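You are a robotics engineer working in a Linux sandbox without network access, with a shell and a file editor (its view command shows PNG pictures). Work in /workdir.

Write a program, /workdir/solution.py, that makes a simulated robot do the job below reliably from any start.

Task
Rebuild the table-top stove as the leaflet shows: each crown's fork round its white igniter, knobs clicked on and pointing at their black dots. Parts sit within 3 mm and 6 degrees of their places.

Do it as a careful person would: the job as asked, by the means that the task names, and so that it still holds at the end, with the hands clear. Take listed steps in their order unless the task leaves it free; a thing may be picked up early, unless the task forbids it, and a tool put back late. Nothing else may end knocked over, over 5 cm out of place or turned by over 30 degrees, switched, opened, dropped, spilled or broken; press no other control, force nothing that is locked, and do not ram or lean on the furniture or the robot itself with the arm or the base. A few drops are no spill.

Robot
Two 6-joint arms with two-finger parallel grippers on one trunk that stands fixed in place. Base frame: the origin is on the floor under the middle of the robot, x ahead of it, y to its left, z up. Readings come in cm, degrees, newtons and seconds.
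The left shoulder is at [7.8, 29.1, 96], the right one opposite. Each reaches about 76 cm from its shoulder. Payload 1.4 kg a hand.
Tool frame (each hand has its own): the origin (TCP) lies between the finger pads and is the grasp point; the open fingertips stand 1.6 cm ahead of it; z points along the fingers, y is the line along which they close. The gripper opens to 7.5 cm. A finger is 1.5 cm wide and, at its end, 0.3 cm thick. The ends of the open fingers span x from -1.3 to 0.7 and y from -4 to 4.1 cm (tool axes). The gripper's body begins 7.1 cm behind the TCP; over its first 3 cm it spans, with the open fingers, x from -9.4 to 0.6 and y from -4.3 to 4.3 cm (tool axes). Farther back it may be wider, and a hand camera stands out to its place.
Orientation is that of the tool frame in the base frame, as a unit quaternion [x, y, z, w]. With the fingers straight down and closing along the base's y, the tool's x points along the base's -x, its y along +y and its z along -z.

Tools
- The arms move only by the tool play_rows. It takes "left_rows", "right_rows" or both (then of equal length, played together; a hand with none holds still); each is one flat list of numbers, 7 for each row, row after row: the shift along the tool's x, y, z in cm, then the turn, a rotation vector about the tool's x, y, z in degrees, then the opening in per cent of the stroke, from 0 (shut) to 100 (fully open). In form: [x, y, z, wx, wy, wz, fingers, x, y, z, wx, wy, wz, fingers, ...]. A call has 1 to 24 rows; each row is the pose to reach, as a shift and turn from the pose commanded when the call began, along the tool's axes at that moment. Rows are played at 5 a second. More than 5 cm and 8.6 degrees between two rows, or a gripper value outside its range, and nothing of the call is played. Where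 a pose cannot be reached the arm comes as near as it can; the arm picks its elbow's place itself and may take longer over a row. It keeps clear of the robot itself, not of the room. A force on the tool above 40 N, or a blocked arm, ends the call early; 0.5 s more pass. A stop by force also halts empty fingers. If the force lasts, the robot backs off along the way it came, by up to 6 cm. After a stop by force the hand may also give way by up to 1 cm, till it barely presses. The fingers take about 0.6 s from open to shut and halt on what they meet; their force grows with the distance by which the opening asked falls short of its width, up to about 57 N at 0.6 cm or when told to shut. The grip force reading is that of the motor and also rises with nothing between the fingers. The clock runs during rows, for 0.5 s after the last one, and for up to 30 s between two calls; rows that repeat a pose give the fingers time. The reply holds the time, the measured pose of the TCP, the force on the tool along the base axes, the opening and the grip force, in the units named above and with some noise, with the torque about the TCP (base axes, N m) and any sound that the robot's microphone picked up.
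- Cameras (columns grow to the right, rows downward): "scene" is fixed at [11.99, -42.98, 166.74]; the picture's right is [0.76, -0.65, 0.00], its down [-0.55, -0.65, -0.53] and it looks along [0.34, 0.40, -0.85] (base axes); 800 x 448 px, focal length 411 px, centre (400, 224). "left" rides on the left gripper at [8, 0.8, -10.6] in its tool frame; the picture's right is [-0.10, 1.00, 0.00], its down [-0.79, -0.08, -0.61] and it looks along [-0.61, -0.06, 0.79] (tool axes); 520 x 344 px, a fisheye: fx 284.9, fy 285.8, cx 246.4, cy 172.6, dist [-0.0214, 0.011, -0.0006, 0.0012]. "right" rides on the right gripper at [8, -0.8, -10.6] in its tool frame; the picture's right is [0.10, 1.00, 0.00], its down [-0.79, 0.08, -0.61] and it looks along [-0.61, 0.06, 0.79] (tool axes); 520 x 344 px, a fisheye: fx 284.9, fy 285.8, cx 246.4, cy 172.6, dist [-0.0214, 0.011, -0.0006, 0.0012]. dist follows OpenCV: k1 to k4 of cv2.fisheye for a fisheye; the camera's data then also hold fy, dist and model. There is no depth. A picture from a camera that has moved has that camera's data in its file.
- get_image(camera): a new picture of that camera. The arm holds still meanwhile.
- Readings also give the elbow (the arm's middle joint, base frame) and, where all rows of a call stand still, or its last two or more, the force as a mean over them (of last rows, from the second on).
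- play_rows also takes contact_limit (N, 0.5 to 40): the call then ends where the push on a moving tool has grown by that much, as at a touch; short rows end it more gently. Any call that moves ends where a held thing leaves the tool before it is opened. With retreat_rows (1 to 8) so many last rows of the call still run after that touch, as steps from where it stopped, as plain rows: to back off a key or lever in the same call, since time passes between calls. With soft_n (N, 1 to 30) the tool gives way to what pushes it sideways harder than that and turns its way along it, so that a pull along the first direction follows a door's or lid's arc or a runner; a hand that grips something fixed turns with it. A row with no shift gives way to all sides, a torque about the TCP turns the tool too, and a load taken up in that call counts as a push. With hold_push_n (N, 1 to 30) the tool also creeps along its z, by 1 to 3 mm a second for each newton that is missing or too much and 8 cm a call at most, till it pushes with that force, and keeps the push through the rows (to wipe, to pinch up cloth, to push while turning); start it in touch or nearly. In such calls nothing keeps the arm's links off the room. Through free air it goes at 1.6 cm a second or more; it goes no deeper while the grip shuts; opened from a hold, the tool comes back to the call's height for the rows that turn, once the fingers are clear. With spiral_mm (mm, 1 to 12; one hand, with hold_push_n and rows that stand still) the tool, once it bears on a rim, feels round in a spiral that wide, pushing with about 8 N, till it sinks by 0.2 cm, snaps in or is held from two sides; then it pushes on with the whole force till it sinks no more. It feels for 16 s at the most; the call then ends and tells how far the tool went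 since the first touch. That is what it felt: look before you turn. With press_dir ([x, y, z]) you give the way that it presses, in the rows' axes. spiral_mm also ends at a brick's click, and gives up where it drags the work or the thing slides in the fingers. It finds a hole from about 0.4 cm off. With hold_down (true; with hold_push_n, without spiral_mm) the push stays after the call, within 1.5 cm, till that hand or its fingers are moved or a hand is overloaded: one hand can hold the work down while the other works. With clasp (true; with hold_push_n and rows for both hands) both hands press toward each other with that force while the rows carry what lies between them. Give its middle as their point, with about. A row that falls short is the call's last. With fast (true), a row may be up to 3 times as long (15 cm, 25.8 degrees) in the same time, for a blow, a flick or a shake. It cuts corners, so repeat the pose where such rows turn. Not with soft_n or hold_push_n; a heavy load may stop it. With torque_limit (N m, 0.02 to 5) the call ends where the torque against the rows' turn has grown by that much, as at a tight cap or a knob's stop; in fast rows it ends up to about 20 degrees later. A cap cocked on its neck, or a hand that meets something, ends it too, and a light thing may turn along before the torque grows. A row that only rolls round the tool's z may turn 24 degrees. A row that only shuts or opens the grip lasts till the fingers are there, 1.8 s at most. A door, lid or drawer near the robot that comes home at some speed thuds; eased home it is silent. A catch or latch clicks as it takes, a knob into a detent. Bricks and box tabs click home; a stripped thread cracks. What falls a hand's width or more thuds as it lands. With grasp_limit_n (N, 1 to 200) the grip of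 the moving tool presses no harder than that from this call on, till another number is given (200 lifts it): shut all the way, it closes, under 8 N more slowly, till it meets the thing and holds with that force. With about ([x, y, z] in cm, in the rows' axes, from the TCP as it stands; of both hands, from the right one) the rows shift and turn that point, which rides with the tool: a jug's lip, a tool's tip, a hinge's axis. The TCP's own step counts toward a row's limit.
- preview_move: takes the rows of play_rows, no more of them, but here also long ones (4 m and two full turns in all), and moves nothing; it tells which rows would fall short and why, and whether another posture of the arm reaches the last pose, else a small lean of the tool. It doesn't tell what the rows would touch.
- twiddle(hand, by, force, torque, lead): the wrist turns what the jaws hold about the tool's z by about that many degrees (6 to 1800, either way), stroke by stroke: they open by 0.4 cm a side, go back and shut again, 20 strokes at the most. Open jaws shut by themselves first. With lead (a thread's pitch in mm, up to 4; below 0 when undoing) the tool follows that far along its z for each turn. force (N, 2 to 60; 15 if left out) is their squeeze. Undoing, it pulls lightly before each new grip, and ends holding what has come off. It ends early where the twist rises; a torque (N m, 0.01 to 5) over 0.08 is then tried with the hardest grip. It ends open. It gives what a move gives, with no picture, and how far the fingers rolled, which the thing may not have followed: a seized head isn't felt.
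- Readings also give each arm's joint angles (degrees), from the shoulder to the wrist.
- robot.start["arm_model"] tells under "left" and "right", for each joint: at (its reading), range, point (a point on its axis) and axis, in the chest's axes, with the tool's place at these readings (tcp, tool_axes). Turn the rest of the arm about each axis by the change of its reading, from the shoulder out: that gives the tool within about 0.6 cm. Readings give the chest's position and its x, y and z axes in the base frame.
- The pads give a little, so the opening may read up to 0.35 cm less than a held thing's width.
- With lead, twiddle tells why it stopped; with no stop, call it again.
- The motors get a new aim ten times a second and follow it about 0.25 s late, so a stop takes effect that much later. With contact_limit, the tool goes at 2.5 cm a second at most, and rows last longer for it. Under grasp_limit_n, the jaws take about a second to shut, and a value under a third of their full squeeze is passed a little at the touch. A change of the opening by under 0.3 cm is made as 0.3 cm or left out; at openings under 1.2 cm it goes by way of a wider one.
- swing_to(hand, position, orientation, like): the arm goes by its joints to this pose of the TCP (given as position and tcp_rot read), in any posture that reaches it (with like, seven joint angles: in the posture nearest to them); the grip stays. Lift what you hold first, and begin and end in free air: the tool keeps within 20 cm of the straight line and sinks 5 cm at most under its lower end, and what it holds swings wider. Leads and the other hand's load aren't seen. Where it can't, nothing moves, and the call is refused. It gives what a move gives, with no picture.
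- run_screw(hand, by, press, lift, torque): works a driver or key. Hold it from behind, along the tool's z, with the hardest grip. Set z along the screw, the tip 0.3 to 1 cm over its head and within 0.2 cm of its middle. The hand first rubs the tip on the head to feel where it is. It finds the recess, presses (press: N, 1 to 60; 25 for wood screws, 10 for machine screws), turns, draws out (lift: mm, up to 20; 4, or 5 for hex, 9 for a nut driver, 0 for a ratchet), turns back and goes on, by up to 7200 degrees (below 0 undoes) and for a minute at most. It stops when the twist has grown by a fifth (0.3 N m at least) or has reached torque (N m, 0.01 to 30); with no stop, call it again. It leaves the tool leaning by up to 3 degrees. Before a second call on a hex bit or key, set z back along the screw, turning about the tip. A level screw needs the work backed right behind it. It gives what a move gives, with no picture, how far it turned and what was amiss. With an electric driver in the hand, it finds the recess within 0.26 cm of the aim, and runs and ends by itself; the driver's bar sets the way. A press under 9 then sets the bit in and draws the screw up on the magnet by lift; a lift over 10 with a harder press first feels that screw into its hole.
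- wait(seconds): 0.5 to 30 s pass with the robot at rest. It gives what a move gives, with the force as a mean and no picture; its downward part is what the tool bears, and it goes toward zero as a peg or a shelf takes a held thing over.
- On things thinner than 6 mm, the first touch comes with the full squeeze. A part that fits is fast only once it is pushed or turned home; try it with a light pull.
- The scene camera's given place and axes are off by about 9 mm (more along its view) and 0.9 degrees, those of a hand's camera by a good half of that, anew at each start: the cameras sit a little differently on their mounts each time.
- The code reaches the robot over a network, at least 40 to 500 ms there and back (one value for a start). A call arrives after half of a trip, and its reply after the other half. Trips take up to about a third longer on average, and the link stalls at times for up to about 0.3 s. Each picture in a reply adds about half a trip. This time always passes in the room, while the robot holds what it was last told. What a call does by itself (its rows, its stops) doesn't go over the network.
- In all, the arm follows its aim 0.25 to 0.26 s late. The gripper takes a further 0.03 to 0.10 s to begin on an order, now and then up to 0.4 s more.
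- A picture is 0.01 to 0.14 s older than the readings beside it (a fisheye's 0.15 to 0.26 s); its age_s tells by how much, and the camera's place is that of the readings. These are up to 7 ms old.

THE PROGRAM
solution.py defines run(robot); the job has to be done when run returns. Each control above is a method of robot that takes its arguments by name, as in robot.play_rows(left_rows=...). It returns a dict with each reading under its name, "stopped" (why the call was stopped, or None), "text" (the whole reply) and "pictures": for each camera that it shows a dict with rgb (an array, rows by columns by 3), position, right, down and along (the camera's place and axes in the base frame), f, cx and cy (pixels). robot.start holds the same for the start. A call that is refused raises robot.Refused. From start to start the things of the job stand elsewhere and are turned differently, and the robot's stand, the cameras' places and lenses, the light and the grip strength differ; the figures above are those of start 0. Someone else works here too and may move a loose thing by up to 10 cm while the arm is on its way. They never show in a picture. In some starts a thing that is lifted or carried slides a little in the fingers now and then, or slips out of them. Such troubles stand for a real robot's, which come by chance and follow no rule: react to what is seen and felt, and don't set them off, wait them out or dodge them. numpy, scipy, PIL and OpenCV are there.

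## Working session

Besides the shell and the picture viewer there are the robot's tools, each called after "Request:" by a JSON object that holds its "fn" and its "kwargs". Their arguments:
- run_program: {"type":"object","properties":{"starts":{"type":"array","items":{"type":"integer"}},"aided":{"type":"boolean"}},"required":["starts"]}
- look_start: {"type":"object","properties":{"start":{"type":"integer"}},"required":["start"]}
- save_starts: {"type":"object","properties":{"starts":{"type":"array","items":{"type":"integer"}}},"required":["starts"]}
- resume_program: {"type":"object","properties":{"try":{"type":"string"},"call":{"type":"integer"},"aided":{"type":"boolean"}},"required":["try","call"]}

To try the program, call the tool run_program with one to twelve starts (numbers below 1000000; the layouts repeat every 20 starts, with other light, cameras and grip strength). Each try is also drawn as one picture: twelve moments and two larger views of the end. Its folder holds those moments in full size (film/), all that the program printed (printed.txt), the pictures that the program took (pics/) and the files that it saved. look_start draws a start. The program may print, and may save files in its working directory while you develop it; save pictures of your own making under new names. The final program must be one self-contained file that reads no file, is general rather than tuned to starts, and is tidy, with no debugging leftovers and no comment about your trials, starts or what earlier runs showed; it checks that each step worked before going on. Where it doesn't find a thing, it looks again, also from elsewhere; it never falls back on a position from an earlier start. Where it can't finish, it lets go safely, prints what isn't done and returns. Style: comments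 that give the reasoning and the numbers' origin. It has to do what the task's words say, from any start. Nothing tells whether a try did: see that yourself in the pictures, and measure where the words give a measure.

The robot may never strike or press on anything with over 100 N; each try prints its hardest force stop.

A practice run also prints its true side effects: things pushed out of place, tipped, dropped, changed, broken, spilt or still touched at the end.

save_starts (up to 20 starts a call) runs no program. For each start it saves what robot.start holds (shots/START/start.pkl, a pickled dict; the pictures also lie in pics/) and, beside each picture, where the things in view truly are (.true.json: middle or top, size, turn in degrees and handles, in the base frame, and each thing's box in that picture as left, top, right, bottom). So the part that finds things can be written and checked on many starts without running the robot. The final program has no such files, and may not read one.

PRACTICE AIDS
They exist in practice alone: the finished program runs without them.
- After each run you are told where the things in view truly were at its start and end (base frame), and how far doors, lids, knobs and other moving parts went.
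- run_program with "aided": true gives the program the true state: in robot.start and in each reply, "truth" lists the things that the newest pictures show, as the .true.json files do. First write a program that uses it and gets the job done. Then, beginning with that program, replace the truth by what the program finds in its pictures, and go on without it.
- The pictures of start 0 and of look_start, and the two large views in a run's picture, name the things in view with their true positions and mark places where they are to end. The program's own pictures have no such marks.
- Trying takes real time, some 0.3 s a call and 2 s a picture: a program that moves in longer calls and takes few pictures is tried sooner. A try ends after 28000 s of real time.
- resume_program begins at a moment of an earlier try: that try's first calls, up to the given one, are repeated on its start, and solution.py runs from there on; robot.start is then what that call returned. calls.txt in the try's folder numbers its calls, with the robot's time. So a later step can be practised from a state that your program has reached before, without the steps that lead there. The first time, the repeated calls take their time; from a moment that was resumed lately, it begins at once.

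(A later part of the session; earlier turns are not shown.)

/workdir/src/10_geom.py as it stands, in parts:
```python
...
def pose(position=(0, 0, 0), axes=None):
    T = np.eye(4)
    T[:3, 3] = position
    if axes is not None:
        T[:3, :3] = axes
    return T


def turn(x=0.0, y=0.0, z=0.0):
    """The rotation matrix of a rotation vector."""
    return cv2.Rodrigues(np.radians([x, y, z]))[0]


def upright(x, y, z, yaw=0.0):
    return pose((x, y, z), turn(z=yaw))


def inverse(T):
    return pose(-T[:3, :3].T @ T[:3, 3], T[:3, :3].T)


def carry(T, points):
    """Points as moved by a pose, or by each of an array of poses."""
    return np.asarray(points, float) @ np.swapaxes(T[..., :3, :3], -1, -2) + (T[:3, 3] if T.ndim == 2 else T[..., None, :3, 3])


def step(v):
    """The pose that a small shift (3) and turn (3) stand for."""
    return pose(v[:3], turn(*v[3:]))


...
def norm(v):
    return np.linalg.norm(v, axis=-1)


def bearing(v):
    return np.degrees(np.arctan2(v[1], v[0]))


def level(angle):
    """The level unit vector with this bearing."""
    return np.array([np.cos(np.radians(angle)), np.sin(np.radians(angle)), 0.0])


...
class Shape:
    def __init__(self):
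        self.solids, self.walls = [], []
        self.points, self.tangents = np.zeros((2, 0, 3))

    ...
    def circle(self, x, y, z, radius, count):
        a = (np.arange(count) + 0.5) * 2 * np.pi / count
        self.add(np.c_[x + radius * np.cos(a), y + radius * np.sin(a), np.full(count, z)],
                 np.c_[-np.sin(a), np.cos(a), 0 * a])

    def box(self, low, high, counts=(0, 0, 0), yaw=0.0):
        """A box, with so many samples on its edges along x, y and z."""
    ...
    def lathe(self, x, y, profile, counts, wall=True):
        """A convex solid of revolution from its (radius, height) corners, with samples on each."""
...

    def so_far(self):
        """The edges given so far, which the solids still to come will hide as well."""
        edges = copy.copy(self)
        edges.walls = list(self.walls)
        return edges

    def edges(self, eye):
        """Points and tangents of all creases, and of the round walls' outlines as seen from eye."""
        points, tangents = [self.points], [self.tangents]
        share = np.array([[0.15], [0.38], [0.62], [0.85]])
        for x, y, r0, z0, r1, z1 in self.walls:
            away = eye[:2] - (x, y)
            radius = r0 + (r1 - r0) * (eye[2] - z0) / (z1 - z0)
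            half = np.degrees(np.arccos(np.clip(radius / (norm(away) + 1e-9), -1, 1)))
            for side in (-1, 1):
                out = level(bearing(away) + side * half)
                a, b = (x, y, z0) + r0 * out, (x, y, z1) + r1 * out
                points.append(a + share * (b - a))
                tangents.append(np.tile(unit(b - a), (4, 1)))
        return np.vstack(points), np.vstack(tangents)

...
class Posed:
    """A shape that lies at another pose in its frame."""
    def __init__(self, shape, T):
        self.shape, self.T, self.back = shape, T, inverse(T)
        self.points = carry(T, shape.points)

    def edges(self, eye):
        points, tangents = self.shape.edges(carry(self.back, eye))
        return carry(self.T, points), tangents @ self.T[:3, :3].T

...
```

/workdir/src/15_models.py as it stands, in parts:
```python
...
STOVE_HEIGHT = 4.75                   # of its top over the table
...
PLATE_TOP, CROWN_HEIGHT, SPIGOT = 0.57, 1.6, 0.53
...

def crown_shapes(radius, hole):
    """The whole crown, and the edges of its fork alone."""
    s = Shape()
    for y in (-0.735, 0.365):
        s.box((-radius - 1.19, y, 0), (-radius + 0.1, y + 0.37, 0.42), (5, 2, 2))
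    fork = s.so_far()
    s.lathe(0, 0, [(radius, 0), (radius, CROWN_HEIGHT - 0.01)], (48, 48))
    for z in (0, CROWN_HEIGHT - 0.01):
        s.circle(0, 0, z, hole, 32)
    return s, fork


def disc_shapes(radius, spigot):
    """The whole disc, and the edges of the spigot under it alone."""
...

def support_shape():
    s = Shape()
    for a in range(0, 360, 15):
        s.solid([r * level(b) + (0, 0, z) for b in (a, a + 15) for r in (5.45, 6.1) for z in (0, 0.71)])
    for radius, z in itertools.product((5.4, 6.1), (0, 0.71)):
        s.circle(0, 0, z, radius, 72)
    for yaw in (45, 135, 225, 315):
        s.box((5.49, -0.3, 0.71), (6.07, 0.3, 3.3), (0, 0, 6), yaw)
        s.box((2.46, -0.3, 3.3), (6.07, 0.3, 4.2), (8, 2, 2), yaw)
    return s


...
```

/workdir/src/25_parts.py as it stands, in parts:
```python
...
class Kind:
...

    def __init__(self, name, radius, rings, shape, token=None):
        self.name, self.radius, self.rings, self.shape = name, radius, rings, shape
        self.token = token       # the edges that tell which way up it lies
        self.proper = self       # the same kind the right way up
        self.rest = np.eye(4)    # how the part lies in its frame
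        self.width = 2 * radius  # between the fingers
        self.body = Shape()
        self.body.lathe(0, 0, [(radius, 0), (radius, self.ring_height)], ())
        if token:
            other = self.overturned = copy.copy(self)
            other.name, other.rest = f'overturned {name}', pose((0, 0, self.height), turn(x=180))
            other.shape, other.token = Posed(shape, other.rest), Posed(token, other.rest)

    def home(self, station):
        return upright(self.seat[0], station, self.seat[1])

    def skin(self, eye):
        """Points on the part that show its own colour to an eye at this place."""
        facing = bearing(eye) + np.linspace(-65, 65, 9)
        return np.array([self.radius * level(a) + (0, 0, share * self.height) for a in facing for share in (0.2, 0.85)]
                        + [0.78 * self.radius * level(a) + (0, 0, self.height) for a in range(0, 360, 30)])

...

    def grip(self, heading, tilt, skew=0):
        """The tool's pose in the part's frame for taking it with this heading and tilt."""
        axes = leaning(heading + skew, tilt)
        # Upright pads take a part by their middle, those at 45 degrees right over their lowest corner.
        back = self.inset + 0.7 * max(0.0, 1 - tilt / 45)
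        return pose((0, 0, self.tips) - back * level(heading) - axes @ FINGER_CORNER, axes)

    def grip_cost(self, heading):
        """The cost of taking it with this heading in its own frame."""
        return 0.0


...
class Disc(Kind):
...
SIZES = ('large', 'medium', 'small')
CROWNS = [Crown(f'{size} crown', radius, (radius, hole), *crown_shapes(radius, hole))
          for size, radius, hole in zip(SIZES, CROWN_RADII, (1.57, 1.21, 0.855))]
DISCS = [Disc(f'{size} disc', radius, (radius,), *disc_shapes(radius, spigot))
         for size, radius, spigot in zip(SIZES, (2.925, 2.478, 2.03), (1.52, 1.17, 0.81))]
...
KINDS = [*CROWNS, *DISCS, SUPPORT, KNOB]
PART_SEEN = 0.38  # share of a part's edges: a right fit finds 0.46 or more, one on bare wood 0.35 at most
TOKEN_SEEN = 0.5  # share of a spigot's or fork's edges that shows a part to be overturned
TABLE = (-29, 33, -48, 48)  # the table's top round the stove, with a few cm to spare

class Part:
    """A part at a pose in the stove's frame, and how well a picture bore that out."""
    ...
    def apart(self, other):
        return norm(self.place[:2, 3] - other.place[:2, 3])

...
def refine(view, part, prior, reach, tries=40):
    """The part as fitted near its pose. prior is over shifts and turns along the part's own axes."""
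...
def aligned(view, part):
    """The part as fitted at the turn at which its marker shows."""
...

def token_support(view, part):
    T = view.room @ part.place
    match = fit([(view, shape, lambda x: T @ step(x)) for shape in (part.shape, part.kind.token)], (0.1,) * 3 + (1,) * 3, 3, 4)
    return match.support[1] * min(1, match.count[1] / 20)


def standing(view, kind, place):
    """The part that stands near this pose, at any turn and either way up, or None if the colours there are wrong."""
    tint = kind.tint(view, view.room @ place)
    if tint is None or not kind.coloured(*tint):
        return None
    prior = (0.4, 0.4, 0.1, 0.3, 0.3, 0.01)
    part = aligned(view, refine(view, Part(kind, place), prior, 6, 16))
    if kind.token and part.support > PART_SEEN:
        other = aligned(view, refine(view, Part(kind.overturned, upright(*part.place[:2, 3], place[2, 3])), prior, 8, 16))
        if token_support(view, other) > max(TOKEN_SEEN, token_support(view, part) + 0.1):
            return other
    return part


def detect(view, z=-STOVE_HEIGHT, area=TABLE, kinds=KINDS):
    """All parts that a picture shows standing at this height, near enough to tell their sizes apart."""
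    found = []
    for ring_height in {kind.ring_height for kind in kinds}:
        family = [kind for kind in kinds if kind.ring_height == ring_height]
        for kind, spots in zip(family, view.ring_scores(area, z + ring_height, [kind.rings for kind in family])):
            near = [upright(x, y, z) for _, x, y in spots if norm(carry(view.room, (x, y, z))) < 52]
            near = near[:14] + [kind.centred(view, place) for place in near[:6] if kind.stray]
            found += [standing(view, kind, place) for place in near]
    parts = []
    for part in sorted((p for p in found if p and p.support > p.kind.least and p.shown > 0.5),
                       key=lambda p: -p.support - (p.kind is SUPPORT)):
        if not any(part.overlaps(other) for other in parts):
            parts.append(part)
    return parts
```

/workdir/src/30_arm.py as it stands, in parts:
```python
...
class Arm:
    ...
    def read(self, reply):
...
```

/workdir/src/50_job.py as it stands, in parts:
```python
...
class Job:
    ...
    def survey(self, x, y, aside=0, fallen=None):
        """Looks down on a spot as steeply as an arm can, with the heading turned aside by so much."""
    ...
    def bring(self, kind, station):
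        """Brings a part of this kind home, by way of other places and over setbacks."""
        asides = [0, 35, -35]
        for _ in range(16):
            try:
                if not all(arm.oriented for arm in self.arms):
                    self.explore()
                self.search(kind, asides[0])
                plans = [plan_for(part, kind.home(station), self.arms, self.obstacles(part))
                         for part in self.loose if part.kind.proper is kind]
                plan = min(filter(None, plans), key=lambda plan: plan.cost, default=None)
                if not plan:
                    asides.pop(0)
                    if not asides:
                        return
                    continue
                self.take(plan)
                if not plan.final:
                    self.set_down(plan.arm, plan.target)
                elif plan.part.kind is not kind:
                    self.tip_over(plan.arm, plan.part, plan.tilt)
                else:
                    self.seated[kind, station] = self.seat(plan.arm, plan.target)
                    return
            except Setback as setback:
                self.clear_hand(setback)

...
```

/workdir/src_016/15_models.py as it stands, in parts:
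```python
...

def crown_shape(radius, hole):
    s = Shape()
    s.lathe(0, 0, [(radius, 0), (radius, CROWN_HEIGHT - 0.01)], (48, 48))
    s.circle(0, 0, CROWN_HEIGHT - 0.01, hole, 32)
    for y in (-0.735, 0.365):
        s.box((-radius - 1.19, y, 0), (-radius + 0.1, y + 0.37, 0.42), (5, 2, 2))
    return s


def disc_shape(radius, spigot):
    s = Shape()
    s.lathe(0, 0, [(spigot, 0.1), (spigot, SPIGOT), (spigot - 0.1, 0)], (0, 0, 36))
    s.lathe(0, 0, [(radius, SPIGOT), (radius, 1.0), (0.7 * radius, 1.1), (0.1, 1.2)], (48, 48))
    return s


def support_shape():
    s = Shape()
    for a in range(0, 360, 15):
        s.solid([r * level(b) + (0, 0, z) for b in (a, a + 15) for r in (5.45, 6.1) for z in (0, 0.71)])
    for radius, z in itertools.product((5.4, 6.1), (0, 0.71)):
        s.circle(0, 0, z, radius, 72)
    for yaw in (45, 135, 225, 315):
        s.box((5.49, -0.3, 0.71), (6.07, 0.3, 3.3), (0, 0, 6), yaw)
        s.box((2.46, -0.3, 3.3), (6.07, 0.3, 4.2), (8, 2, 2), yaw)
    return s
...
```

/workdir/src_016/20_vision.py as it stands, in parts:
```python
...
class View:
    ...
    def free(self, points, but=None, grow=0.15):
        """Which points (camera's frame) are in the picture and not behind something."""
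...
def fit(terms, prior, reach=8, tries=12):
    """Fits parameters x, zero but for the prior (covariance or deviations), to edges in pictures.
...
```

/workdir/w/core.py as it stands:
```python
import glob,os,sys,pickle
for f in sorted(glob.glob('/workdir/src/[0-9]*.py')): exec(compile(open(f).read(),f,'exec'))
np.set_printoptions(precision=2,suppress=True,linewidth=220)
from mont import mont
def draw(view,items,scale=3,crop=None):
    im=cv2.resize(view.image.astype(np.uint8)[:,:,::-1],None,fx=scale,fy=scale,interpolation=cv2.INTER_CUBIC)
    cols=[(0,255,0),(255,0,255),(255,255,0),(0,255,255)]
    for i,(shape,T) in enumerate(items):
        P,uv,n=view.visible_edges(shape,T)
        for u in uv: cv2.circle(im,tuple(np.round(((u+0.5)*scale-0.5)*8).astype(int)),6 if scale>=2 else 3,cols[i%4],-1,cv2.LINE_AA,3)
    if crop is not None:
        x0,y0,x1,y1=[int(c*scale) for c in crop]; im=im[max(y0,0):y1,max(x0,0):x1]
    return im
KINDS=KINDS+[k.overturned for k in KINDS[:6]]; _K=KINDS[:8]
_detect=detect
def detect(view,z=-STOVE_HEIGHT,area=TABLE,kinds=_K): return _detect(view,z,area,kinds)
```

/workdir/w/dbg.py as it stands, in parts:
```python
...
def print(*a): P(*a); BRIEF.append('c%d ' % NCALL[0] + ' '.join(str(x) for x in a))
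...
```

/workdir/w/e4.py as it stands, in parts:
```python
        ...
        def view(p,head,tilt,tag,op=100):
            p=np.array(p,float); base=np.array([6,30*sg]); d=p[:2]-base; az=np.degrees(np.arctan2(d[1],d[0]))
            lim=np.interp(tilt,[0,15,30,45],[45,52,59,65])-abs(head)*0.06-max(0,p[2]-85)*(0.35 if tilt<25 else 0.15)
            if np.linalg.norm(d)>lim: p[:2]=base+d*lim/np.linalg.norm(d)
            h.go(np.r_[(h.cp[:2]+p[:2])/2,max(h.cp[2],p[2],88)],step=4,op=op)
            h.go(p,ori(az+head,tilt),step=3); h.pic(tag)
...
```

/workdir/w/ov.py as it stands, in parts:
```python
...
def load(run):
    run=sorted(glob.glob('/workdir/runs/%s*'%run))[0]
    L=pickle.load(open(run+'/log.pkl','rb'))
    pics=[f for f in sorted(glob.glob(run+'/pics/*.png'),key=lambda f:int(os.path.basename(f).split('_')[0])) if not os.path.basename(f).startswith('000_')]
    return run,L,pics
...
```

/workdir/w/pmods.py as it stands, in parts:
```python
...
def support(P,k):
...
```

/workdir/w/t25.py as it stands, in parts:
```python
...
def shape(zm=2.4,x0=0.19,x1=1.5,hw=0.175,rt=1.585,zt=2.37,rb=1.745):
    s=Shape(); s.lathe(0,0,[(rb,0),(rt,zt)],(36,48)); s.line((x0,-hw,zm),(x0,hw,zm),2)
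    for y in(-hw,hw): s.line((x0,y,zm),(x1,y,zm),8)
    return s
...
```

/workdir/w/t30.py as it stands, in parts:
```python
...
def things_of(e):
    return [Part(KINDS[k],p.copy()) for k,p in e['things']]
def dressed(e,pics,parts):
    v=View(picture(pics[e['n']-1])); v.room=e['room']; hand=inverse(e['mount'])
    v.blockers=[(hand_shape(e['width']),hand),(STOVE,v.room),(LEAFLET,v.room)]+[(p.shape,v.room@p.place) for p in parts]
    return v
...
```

```bash
cd /workdir && python - <<'EOF'
def sub(p,a,b,n=1):
    s=open(p).read(); assert s.count(a)>=1,(p,a); assert n==0 or s.count(a)==n,(p,a,s.count(a)); open(p,'w').write(s.replace(a,b))
def cut(p,a,b,new):
    s=open(p).read(); i=s.index(a); j=s.index(b,i); open(p,'w').write(s[:i]+new+s[j:])
cut('src/10_geom.py','    def so_far','    def edges(self, eye):','')
cut('src/15_models.py','def crown_shapes','def support_shape','''def crown_shape(radius, hole):
    s = Shape()
    s.lathe(0, 0, [(radius, 0), (radius, CROWN_HEIGHT - 0.01)], (48, 48))
    for z in (0, CROWN_HEIGHT - 0.01):
        s.circle(0, 0, z, hole, 32)
    for y in (-0.735, 0.365):
        s.box((-radius - 1.19, y, 0), (-radius + 0.1, y + 0.37, 0.42), (5, 2, 2))
    return s


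def disc_shape(radius, spigot):
    s = Shape()
    s.lathe(0, 0, [(spigot, 0.1), (spigot, SPIGOT), (spigot - 0.1, 0)], (0, 0, 36))
    s.lathe(0, 0, [(radius, SPIGOT), (radius, 1.0), (0.7 * radius, 1.1), (0.1, 1.2)], (48, 48))
    return s


def spigot_shape(radius):
    """The edges that the wall of a disc's spigot shows when it faces up."""
    s = Shape()
    s.lathe(0, 0, [(radius, 0.13), (radius, SPIGOT), (radius - 0.1, 0)], (24, 24, 0))
    return s


''')
p='src/25_parts.py'
cut(p,'    def __init__(self, name, radius, rings, shape, token','    def home(self','''    def __init__(self, name, radius, rings, shape):
        self.name, self.radius, self.rings, self.shape = name, radius, rings, shape
        self.width = 2 * radius  # between the fingers
        self.body = Shape()
        self.body.lathe(0, 0, [(radius, 0), (radius, self.ring_height)], ())
        # A part that has fallen on its head counts as a kind of its own.
        self.proper, self.rest = self, np.eye(4)
        other = self.overturned = copy.copy(self)
        other.name, other.rest = f'overturned {name}', pose((0, 0, self.height), turn(x=180))
        other.shape = Posed(shape, other.rest)

''')
sub(p,'''    def grip(self, heading, tilt, skew=0):''','''    def upside_down(self, view, T):
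        return False

    def grip(self, heading, tilt, skew=0):''')
sub(p,'''    def grip_cost(self, heading):
        # At 90''','''    def upside_down(self, view, T):
        """Its slots lie in the upper half of its wall, and make that half 2 to 8 times as uneven as the other."""
        arc = np.array([self.radius * level(a) for a in bearing(inverse(T)[:3, 3]) + np.arange(-50, 51, 2)])
        uneven = []
        for z in (0.45, 1.15):
            colours, shows = view.colours(carry(T, arc + (0, 0, z)))
            ripple = np.abs(colours[:, 0] - gaussian_filter1d(colours[:, 0], 3))
            uneven.append(0.01 + np.median(ripple * shows))
        return uneven[0] > 1.5 * uneven[1]

    def grip_cost(self, heading):
        # At 90''')
sub(p,'''    def skin(self, eye):
        return np.array([share''','''    def __init__(self, name, radius, spigot):
        super().__init__(name, radius, (radius,), disc_shape(radius, spigot))
        self.spigot = Posed(spigot_shape(spigot), self.overturned.rest)

    def upside_down(self, view, T):
        """A spigot shows over half of its edges; the shine on a disc's top mimics 0.4 at most."""
        terms = [(view, shape, lambda x: T @ step(x)) for shape in (self.overturned.shape, self.spigot)]
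        match = fit(terms, (0.5, 0.5, 0.1, 1, 1, 0.01), 8, 16)
        return match.count[1] > 20 and match.support[1] > 0.48

    def skin(self, eye):
        return np.array([share''')
sub(p,"*crown_shapes(radius, hole))","crown_shape(radius, hole))")
sub(p,"Disc(f'{size} disc', radius, (radius,), *disc_shapes(radius, spigot))","Disc(f'{size} disc', radius, spigot)")
cut(p,'def token_support','def standing','')
cut(p,"    part = aligned(view, refine(view, Part(kind, place), prior, 6, 16))","def detect(",'''    part = refine(view, Part(kind, place), prior, 6, 16)
    if part.support > PART_SEEN and kind.upside_down(view, view.room @ part.place):
        part = refine(view, Part(kind.overturned, upright(*part.place[:2, 3], place[2, 3])), prior, 8, 16)
    return aligned(view, part)


''')
cut(p,"TOKEN_SEEN =","TABLE = (","")
sub(p,'''    """All parts that a picture shows standing at this height, near enough to tell their sizes apart."""
    found = []
''','''    """All parts that a picture shows standing at this height, near and steeply enough to tell their sizes apart."""
    eye, found = inverse(view.room)[:3, 3], []
    farthest = min(52, (eye[2] - z) / np.sin(np.radians(20)))
''')
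sub(p,"if norm(carry(view.room, (x, y, z))) < 52]","if norm(eye - (x, y, z)) < farthest]")
p='src/50_job.py'
sub(p,'''        asides = [0, 35, -35]
''','''        asides = [0, 35, -35, 0]
''')
sub(p,'''                    if not asides:
                        return
                    continue
''','''                    if not asides:
                        return
                    # What seems to be in the way may have been misjudged from afar.
                    for part in [part for part in self.loose if part.kind.proper is kind]:
                        self.survey(*part.place[:2, 3], asides[0])
                    continue
''')
EOF
cd w && cat > t48.py <<'EOF'
from t42 import *
for r in sys.argv[1:]:
    run,L,pics=load(r)
    for e in L['log']:
        if e['held'] or 'found' not in e: continue
        for k,p in e['found']:
            kind=KINDS[k].proper
            if kind not in DISCS or p[2,3]>-2: continue
            v=dressed(e,pics,[t for t in things_of(e) if t.place[2,3]>-2])
            T=v.room@p
            if norm(T[:3,3])>50 or v.free(carry(T,kind.shape.points)).mean()<0.6: continue
            part=refine(v,Part(kind,upright(*p[:2,3],-STOVE_HEIGHT)),(0.4, 0.4, 0.1, 0.3, 0.3, 0.01),6,16); T=v.room@part.place
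            m=fit([(v,s,lambda x:T@step(x)) for s in (kind.overturned.shape,kind.spigot)],(0.5,0.5,0.1,1,1,0.01),8,16)
            eye=inverse(T)[:3,3]
            tr=[t['tilt'] for t in e['truth'] or [] if t['name']==kind.name.replace(' ',' burner ')]
            print('FLIP' if tr and tr[0]>90 else 'up',r,e['n'],kind.name[0],'d %.0f el %.0f sup %.2f %.2f n %d %.2f'%(norm(eye),np.degrees(np.arcsin(eye[2]/norm(eye))),part.support,m.support[0],m.count[1],m.support[1]))
EOF
(python t48.py 016_start8 016_start12 016_start16 016_start17 016_start13 016_start14 019_start2 017 > t48a.out &  python t48.py 013_start1 016_start19 016_start4 016_start1 016_start6 016_start15 016_start18 > t48b.out; wait); cat t48a.out t48b.out > t48.out; for k in FLIP up; do grep ^$k t48.out | awk '{h[int($NF*10)]++} END{for(k in h) print k,h[k]}' | sort | tr '\n' ';'; echo; done; grep ^up t48.out | awk '$NF>0.33'; grep FLIP t48.out | awk '$NF<0.6'
```

```text
3 1;4 1;5 3;6 19;7 26;8 2;
0 150;1 123;2 25;3 5;5 2;6 2;7 1;
up 016_start17 66 s d 16 el 37 sup 0.40 0.34 n 40 0.39
up 013_start1 123 m d 23 el 56 sup 0.75 0.67 n 43 0.55
up 013_start1 124 m d 15 el 42 sup 0.44 0.66 n 40 0.71
up 013_start1 126 m d 22 el 56 sup 0.71 0.65 n 45 0.52
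up 013_start1 127 m d 14 el 41 sup 0.47 0.65 n 40 0.68
up 013_start1 128 m d 14 el 39 sup 0.45 0.58 n 39 0.66
FLIP 016_start8 60 m d 29 el 69 sup 0.83 0.81 n 45 0.58
FLIP 019_start2 26 s d 28 el 75 sup 0.88 0.75 n 46 0.45
FLIP 017 6 m d 28 el 75 sup 0.89 0.78 n 46 0.52
FLIP 017 15 m d 15 el 9 sup 0.46 0.49 n 34 0.32
FLIP 013_start1 84 m d 31 el 60 sup 0.73 0.69 n 46 0.50
```

```bash
cd /workdir && sed -i 's/match.support\[1\] > 0.48/match.support[1] > 0.45/; s/A spigot shows over half of its edges;/A spigot shows half of its edges or more;/' src/25_parts.py && cd w && grep -n -B3 -A12 "#66 " ../runs/016_start17/log.txt | cut -c1-150; grep -n "Setback" ../runs/016_start1[58]/log.txt | cut -c1-150;  python ov.py 016_start17 66 68
```

```text
171-  #65 c289 fix 0.60/354 d0.17
172-  loose 7 k(-20,-13) k(-20,-20) ps(22,-34) ps(9,33) ps(-12,33) k(-20,20) sd(-24,-32)
173-TAKE small disc left [-24.05 -31.72  -4.73] tilt 40 head -75 cost 6.3 final c289
174:  #66 c294 fix NO 0.00/0 d0.00
175-  loose 7 k(-20,-13) k(-20,-20) ps(22,-34) ps(9,33) ps(-12,33) k(-20,20) sd(-24,-32)
176-clear_hand c294 
177-  Setback: the small disc is not where it was.
178-survey c296 [-24. -32.   0.]
179-  #67 c301 fix 0.60/338 d0.09
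180-  loose 7 k(-20,-13) k(-20,-20) ps(22,-34) ps(9,33) ps(-12,33) k(-20,20) sd(-24,-32)
181-TAKE small disc left [-24.02 -31.75  -4.73] tilt 40 head -60 cost 6.5 final c301
182-  #68 c306 fix NO 0.56/3 d0.62
183-  loose 7 k(-20,-13) k(-20,-20) ps(22,-34) ps(9,33) ps(-12,33) k(-20,20) sd(-24,-32)
184-  close [-24.08 -32.07  -4.76] -0.0 miss [-0.14 -0.22 -4.84]
185-  #69 c309 fix NO 0.00/0 d0.00
186-  close [-24.06 -32.15  -4.69] -0.0 miss [-0.07  0.16 -0.52]
../runs/016_start15/log.txt:272:  Setback: the knob is not where it was.
../runs/016_start15/log.txt:299:  Setback: the knob does not lie as it was seen before.
../runs/016_start18/log.txt:34:  Setback: the large crown does not lie as it was seen before.
../runs/016_start18/log.txt:60:  Setback: the medium crown does not lie as it was seen before.
../runs/016_start18/log.txt:65:  Setback: the medium crown does not lie as it was seen before.
../runs/016_start18/log.txt:126:  Setback: the large disc is not where it was.
../runs/016_start18/log.txt:161:  Setback: the medium disc does not lie as it was seen before.
../runs/016_start18/log.txt:237:  Setback: the pan support does not lie as it was seen before.
../runs/016_start18/log.txt:245:  Setback: the pan support does not lie as it was seen before.
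../runs/016_start18/log.txt:253:  Setback: the pan support does not lie as it was seen before.
```

View /workdir/w/a.png

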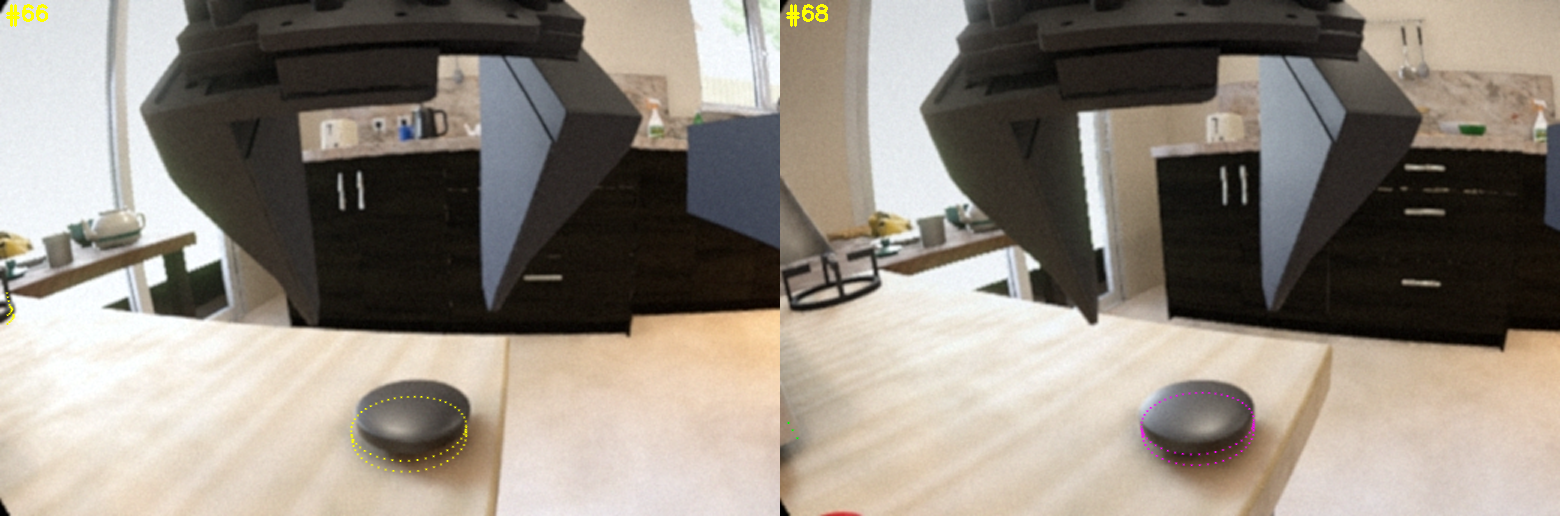

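```bash
cd /workdir && wc -l src/*.py && cat src/00_head.py src/10_geom.py src/12_kin.py src/15_models.py
```

```text
    9 src/00_head.py
  171 src/10_geom.py
   54 src/12_kin.py
  129 src/15_models.py
  184 src/20_vision.py
  270 src/25_parts.py
  286 src/30_arm.py
  146 src/40_plan.py
  427 src/50_job.py
 1676 total
import copy
import itertools

import cv2
import numpy as np
from scipy.interpolate import CubicSpline
from scipy.ndimage import gaussian_filter1d
from scipy.spatial import ConvexHull
from scipy.spatial.transform import Rotation


# ----------------------------------------------------------------------------------------------
# Poses: 4 x 4 matrices, lengths in cm, angles in degrees.
# ----------------------------------------------------------------------------------------------

def pose(position=(0, 0, 0), axes=None):
    T = np.eye(4)
    T[:3, 3] = position
    if axes is not None:
        T[:3, :3] = axes
    return T


def turn(x=0.0, y=0.0, z=0.0):
    """The rotation matrix of a rotation vector."""
    return cv2.Rodrigues(np.radians([x, y, z]))[0]


def upright(x, y, z, yaw=0.0):
    return pose((x, y, z), turn(z=yaw))


def inverse(T):
    return pose(-T[:3, :3].T @ T[:3, 3], T[:3, :3].T)


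def carry(T, points):
    """Points as moved by a pose, or by each of an array of poses."""
    return np.asarray(points, float) @ np.swapaxes(T[..., :3, :3], -1, -2) + (T[:3, 3] if T.ndim == 2 else T[..., None, :3, 3])


def step(v):
    """The pose that a small shift (3) and turn (3) stand for."""
    return pose(v[:3], turn(*v[3:]))


def unstep(T):
    return np.r_[T[:3, 3], Rotation.from_matrix(T[:3, :3]).as_rotvec(degrees=True)]


def shifted(T, by):
    return pose(by) @ T


def yaw_of(T):
    return np.degrees(np.arctan2(T[1, 0], T[0, 0]))


def lean_of(T):
    return np.degrees(np.arccos(np.clip(T[2, 2], -1, 1)))


def wrap(angle, period=360.0):
    return (angle + period / 2) % period - period / 2


def norm(v):
    return np.linalg.norm(v, axis=-1)


def bearing(v):
    return np.degrees(np.arctan2(v[1], v[0]))


def level(angle):
    """The level unit vector with this bearing."""
    return np.array([np.cos(np.radians(angle)), np.sin(np.radians(angle)), 0.0])


def unit(v):
    return v / (norm(v)[..., None] + 1e-12)


# ----------------------------------------------------------------------------------------------
# Shapes: the edges that a camera sees of a thing, and convex solids for what the thing hides.
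# ----------------------------------------------------------------------------------------------

class Shape:
    def __init__(self):
        self.solids, self.walls = [], []
        self.points, self.tangents = np.zeros((2, 0, 3))

    def solid(self, corners):
        corners = np.asarray(corners, float)
        planes = ConvexHull(corners).equations
        planes = planes[np.unique(planes.round(4) + 0.0, axis=0, return_index=True)[1]]
        middle = corners.mean(0)
        self.solids.append((planes, middle, norm(corners - middle).max()))

    def add(self, points, tangents):
        self.points, self.tangents = np.vstack([self.points, points]), np.vstack([self.tangents, tangents])

    def line(self, a, b, count):
        a, b = np.asarray(a, float), np.asarray(b, float)
        self.add(a + (np.arange(count)[:, None] + 0.5) / count * (b - a), np.tile(unit(b - a), (count, 1)))

    def path(self, corners, count):
        for a, b in zip(corners, corners[1:]):
            self.line(a, b, count)

    def circle(self, x, y, z, radius, count):
        a = (np.arange(count) + 0.5) * 2 * np.pi / count
        self.add(np.c_[x + radius * np.cos(a), y + radius * np.sin(a), np.full(count, z)],
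                 np.c_[-np.sin(a), np.cos(a), 0 * a])

    def box(self, low, high, counts=(0, 0, 0), yaw=0.0):
        """A box, with so many samples on its edges along x, y and z."""
        picks = np.array(list(itertools.product((0, 1), repeat=3)))
        corners = np.where(picks, high, low) @ turn(z=yaw).T
        self.solid(corners)
        for i, j in itertools.combinations(range(8), 2):
            differs = np.flatnonzero(picks[i] != picks[j])
            if len(differs) == 1 and counts[differs[0]]:
                self.line(corners[i], corners[j], counts[differs[0]])

    def lathe(self, x, y, profile, counts, wall=True):
        """A convex solid of revolution from its (radius, height) corners, with samples on each."""
        self.solid([(x, y, z) + r * level(a) for r, z in profile for a in np.arange(16) * 22.5])
        for (r, z), count in zip(profile, counts):
            if count:
                self.circle(x, y, z, r, count)
        if wall:
            self.walls.append((x, y, *profile[0], *profile[1]))

    def edges(self, eye):
        """Points and tangents of all creases, and of the round walls' outlines as seen from eye."""
        points, tangents = [self.points], [self.tangents]
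        share = np.array([[0.15], [0.38], [0.62], [0.85]])
        for x, y, r0, z0, r1, z1 in self.walls:
            away = eye[:2] - (x, y)
            radius = r0 + (r1 - r0) * (eye[2] - z0) / (z1 - z0)
            half = np.degrees(np.arccos(np.clip(radius / (norm(away) + 1e-9), -1, 1)))
            for side in (-1, 1):
                out = level(bearing(away) + side * half)
                a, b = (x, y, z0) + r0 * out, (x, y, z1) + r1 * out
                points.append(a + share * (b - a))
                tangents.append(np.tile(unit(b - a), (4, 1)))
        return np.vstack(points), np.vstack(tangents)

    def hides(self, eye, points, grow):
        """Which points have one of the solids, grown by so much, between them and the eye."""
        hidden = np.zeros(len(points), bool)
        rays = eye - points
        ways = unit(rays)
        for planes, middle, radius in self.solids:
            near = np.flatnonzero((eye - middle) @ (eye - middle) - (ways @ (eye - middle)) ** 2
                                  < (radius + 2 * abs(grow)) ** 2)
            if len(near):
                outside = points[near] @ planes[:, :3].T + planes[:, 3] - grow
                rate = rays[near] @ planes[:, :3].T
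                crossing = -outside / np.where(np.abs(rate) < 1e-9, 1e-9, rate)
                enters = np.where(rate < -1e-9, crossing, 0).max(1)
                leaves = np.where(rate < -1e-9, 1, crossing).min(1)
                hidden[near] |= np.maximum(enters, 0) < np.minimum(leaves, 1)
        return hidden


class Posed:
    """A shape that lies at another pose in its frame."""

    def __init__(self, shape, T):
        self.shape, self.T, self.back = shape, T, inverse(T)
        self.points = carry(T, shape.points)

    def edges(self, eye):
        points, tangents = self.shape.edges(carry(self.back, eye))
        return carry(self.T, points), tangents @ self.T[:3, :3].T

    def hides(self, eye, points, grow):
        return self.shape.hides(carry(self.back, eye), carry(self.back, points), grow)


# ----------------------------------------------------------------------------------------------
# The arm's geometry, from robot.start["arm_model"]: a turret, three parallel pitch joints, a
# sideways wrist joint and a roll. side is 1 for the left arm and -1 for its mirror image.
# ----------------------------------------------------------------------------------------------

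DOWN = np.diag([-1.0, 1.0, -1.0])
UPPER_ARM, FOREARM, WRIST = 26.4, np.array([-6.0, 0.0, 24.5]), 7.4
WRIST_TO_TCP = np.array([4.4, 0.0, 16.63])
STRAIGHT = np.degrees(np.arctan2(-FOREARM[0], FOREARM[2]))  # the elbow's reading when it is straight
LOWEST, HIGHEST = np.array([[-148, -88, STRAIGHT, -88, 2, -118], [173, 118, 175, 88, 178, 118]])


def turret(side):
    return np.array([6.0, 30.0 * side, 96.0])


def leaning(heading, tilt):
    """Tool axes with the fingers tilted from straight down towards this heading, the camera behind."""
    return turn(z=heading) @ turn(y=-tilt) @ DOWN


def forward(side, q):
    T = upright(*turret(side), -side * q[0])
    for link, joint in (((2, 0, 0), turn(y=q[1])), ((0, 0, UPPER_ARM), turn(y=q[2])), (FOREARM, turn(y=q[3] - 180)),
                        ((0, 0, -WRIST), turn(x=side * (q[4] - 90)) @ turn(z=side * q[5]) @ DOWN)):
        T = T @ pose(link, joint)
    return T @ pose(WRIST_TO_TCP)


def joints_for(side, T):
    """The elbow-up joint angles for poses T (..., 4, 4), and how many cm of reach are left over."""
    wrist = T[..., :3, 3] - T[..., :3, :3] @ WRIST_TO_TCP - turret(side)
    azimuth = np.arctan2(wrist[..., 1], wrist[..., 0])
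    c, s = np.cos(azimuth)[..., None], np.sin(azimuth)[..., None]
    R = T[..., :3, :3] @ DOWN
    x, y, z = c * R[..., 0, :] + s * R[..., 1, :], c * R[..., 1, :] - s * R[..., 0, :], R[..., 2, :]
    pitch, sideways = np.arctan2(x[..., 2], z[..., 2]), np.arcsin(np.clip(-y[..., 2], -1, 1))
    out = norm(wrist[..., :2]) - 2 + WRIST * np.sin(pitch)
    up = wrist[..., 2] + WRIST * np.cos(pitch)
    span, forearm = np.hypot(out, up), norm(FOREARM)
    bend = np.arccos(np.clip((span ** 2 - UPPER_ARM ** 2 - forearm ** 2) / (2 * UPPER_ARM * forearm), -1, 1))
    shoulder = np.arctan2(out, up) - np.arctan2(forearm * np.sin(bend), UPPER_ARM + forearm * np.cos(bend))
    elbow = bend + np.radians(STRAIGHT)
    q = np.stack([-side * azimuth, shoulder, elbow, pitch + np.pi - shoulder - elbow, np.pi / 2 + side * sideways,
                  side * np.arctan2(y[..., 0], y[..., 1])], axis=-1)
    return np.degrees(q), UPPER_ARM + forearm - span


def jacobian(side, q):
    """Shift (cm) and turn (degrees) of the tool along its own axes for a degree of each joint."""
    back = inverse(forward(side, q))
    return np.stack([unstep(back @ forward(side, q + d)) for d in np.eye(6) * 0.01], axis=1) / 0.01


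# ----------------------------------------------------------------------------------------------
# The stove, its parts and the hand. The sizes are measured from close-up pictures.
# The stove's frame lies in the middle of its top, x away from the knobs, y towards the large
# burner. A part's frame lies in the middle of its foot and has the stove's axes when it is home.
# ----------------------------------------------------------------------------------------------

STOVE_HEIGHT = 4.75                   # of its top over the table
STATIONS = (14.0, -14.0, 0.0)         # y of the large, the medium and the small burner
BURNER_X, SPINDLE_X = 3.0, -7.6
PLATE_TOP, CROWN_HEIGHT, SPIGOT = 0.57, 1.6, 0.53
CROWN_RADII = (2.79, 2.34, 1.89)


def stove_shape():
    s = Shape()
    s.box((-10.85, -21.3, -3.85), (10.55, 21.3, 0))
    # The rounded rim shines differently from each side, so it gets few samples.
    s.path([(-10.85, -21.33, 0), (10.55, -21.33, 0), (10.55, 21.33, 0), (-10.85, 21.33, 0), (-10.85, -21.33, 0)], 22)
    s.path([(10.6, -21.43, -3.83), (-10.95, -21.43, -3.83), (-10.95, 21.43, -3.83), (10.6, 21.43, -3.83)], 22)
    for y, boss, igniter in zip(STATIONS, (1.535, 1.19, 0.83), (3.55, 3.05, 2.6)):
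        s.lathe(BURNER_X, y, [(5.33, 0), (5.33, 0.37), (5.1, PLATE_TOP)], (64, 64, 64), wall=False)
        s.lathe(BURNER_X, y, [(boss, PLATE_TOP), (boss, 1.2), (boss - 0.12, 1.35)], (24, 24, 24))
        s.circle(BURNER_X, y, 1.35, 0.23, 8)
        s.lathe(BURNER_X - igniter, y, [(0.2, PLATE_TOP), (0.2, 1.8)], ())
        s.circle(-5.0, y, 0, 0.245, 12)
        s.lathe(SPINDLE_X, y, [(1.19, 0), (1.19, 0.18)], (0, 28), wall=False)
        s.lathe(SPINDLE_X, y, [(0.275, 0.18), (0.275, 1.26), (0.175, 1.36)], (0, 0, 8))
        for tip, foot, aside, half in ((-7.13, -7.89, 2.68, 0.3), (-9.0, -9.59, 1.9, 0.23), (-9.78, -10.29, 0, 0.17)):
            flame = [(tip, y + aside, 0), (foot, y + aside + half, 0), (foot, y + aside - half, 0)]
            s.path(flame + flame[:1], 3)
    return s


def crown_shape(radius, hole):
    s = Shape()
    s.lathe(0, 0, [(radius, 0), (radius, CROWN_HEIGHT - 0.01)], (48, 48))
    for z in (0, CROWN_HEIGHT - 0.01):
        s.circle(0, 0, z, hole, 32)
    for y in (-0.735, 0.365):
        s.box((-radius - 1.19, y, 0), (-radius + 0.1, y + 0.37, 0.42), (5, 2, 2))
    return s


def disc_shape(radius, spigot):
    s = Shape()
    s.lathe(0, 0, [(spigot, 0.1), (spigot, SPIGOT), (spigot - 0.1, 0)], (0, 0, 36))
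    s.lathe(0, 0, [(radius, SPIGOT), (radius, 1.0), (0.7 * radius, 1.1), (0.1, 1.2)], (48, 48))
    return s


def spigot_shape(radius):
    """The edges that the wall of a disc's spigot shows when it faces up."""
    s = Shape()
    s.lathe(0, 0, [(radius, 0.13), (radius, SPIGOT), (radius - 0.1, 0)], (24, 24, 0))
    return s


def support_shape():
    s = Shape()
    for a in range(0, 360, 15):
        s.solid([r * level(b) + (0, 0, z) for b in (a, a + 15) for r in (5.45, 6.1) for z in (0, 0.71)])
    for radius, z in itertools.product((5.4, 6.1), (0, 0.71)):
        s.circle(0, 0, z, radius, 72)
    for yaw in (45, 135, 225, 315):
        s.box((5.49, -0.3, 0.71), (6.07, 0.3, 3.3), (0, 0, 6), yaw)
        s.box((2.46, -0.3, 3.3), (6.07, 0.3, 4.2), (8, 2, 2), yaw)
    return s


def knob_shape():
    s = Shape()
    s.lathe(0, 0, [(1.745, 0), (1.615, 2.34)], (36, 48))
    # The mark stands proud of the rim; seen from the side, 0.2 mm of its height look like a degree of turn.
    s.line((0.17, -0.175, 2.475), (0.17, 0.175, 2.475), 2)
    for y in (-0.175, 0.175):
        s.line((0.17, y, 2.475), (1.45, y, 2.475), 8)
    return s


def finger_outlines(width):
    """The fingers' outer front edges, tips and inner back edges, in the tool's frame."""
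    s = Shape()
    for side in (-1, 1):
        def at(corners):
            return [(x, side * (width / 2 + y), z) for x, y, z in corners]
        s.path(at([(0.65, 0.215, 1.6), (0.5, 0.54, 0.4), (0.465, 0.745, -0.7), (0.5, 1.435, -2.5),
                   (0.42, 2.285, -4.3), (0.755, 2.34, -5.6)]), 8)
        s.path(at([(0.65, 0.04, 1.6), (0.65, 0.16, 1.6)]), 3)
        if width > 2:
            s.path(at([(-0.745, 0, 1.6), (-1.77, 0, 0.5), (-3.0, 0.09, -0.8), (-4.28, 0.175, -2.2)]), 8)
    return s


# Cuts through a finger from its tip back: z, x of its back edge, thickness at its front edge.
FINGER_CUTS = ((1.6, -0.75, 0.25), (-0.7, -3.0, 0.75), (-4.3, -6.8, 2.3), (-7.0, -9.4, 2.4))


def hand_shape(width):
    s = Shape()
    for side, cuts in itertools.product((-1, 1), zip(FINGER_CUTS, FINGER_CUTS[1:])):
        s.solid([(x, side * (width / 2 + y), z) for z, back, thick in cuts
                 for x, y in ((0.6, 0), (0.6, thick), (back, 0), (back, 0.3))])
    s.box((-9.4, -6.2, -12), (0.9, 6.2, -5.9))
    return s


def hand_points(width):
    """Points on the outside of the hand, in the tool's frame, and the radius of a ball round each."""
    z = np.array([1.6, 0.6, -0.7, -1.9, -3.1, -4.3, -5.9])
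    back, thick = (np.interp(-z, -np.array(FINGER_CUTS)[:, 0], np.array(FINGER_CUTS)[:, k]) for k in (1, 2))
    balls = [np.c_[x + 0 * z, side * (width / 2 + y + 0 * z), z, 0 * z] for side in (-1, 1)
             for x, y in ((0.65, thick), (back / 2, thick / 2), (back, 0.25))]
    balls += [[(x, y, -7.4, 1.5) for x in (-0.6, -4, -7.9) for y in (-4.7, -2, 2, 4.7)]]
    balls += [[(3, 0, -12, 1.2), (6, 0, -12, 1.2), (8.9, -0.8, -11.8, 1.65), (8.9, 0.8, -11.8, 1.65)]]  # the camera
    balls += [[(-4.4, 0, -12, 4.5), (-4.4, 0, -16.6, 4.5)]]
    balls = np.vstack(balls)
    return balls[:, :3], balls[:, 3]


def leaflet_shape():
    s = Shape()
    s.solid([(x, y, z) for y in (-21, 21) for x, z in ((15, -STOVE_HEIGHT), (34, -STOVE_HEIGHT), (25, 21))])
    return s


FINGER_CORNER = np.array([0.65, 0.0, 1.6])  # the lowest point of a finger that tilts forward
STOVE, LEAFLET = stove_shape(), leaflet_shape()
```

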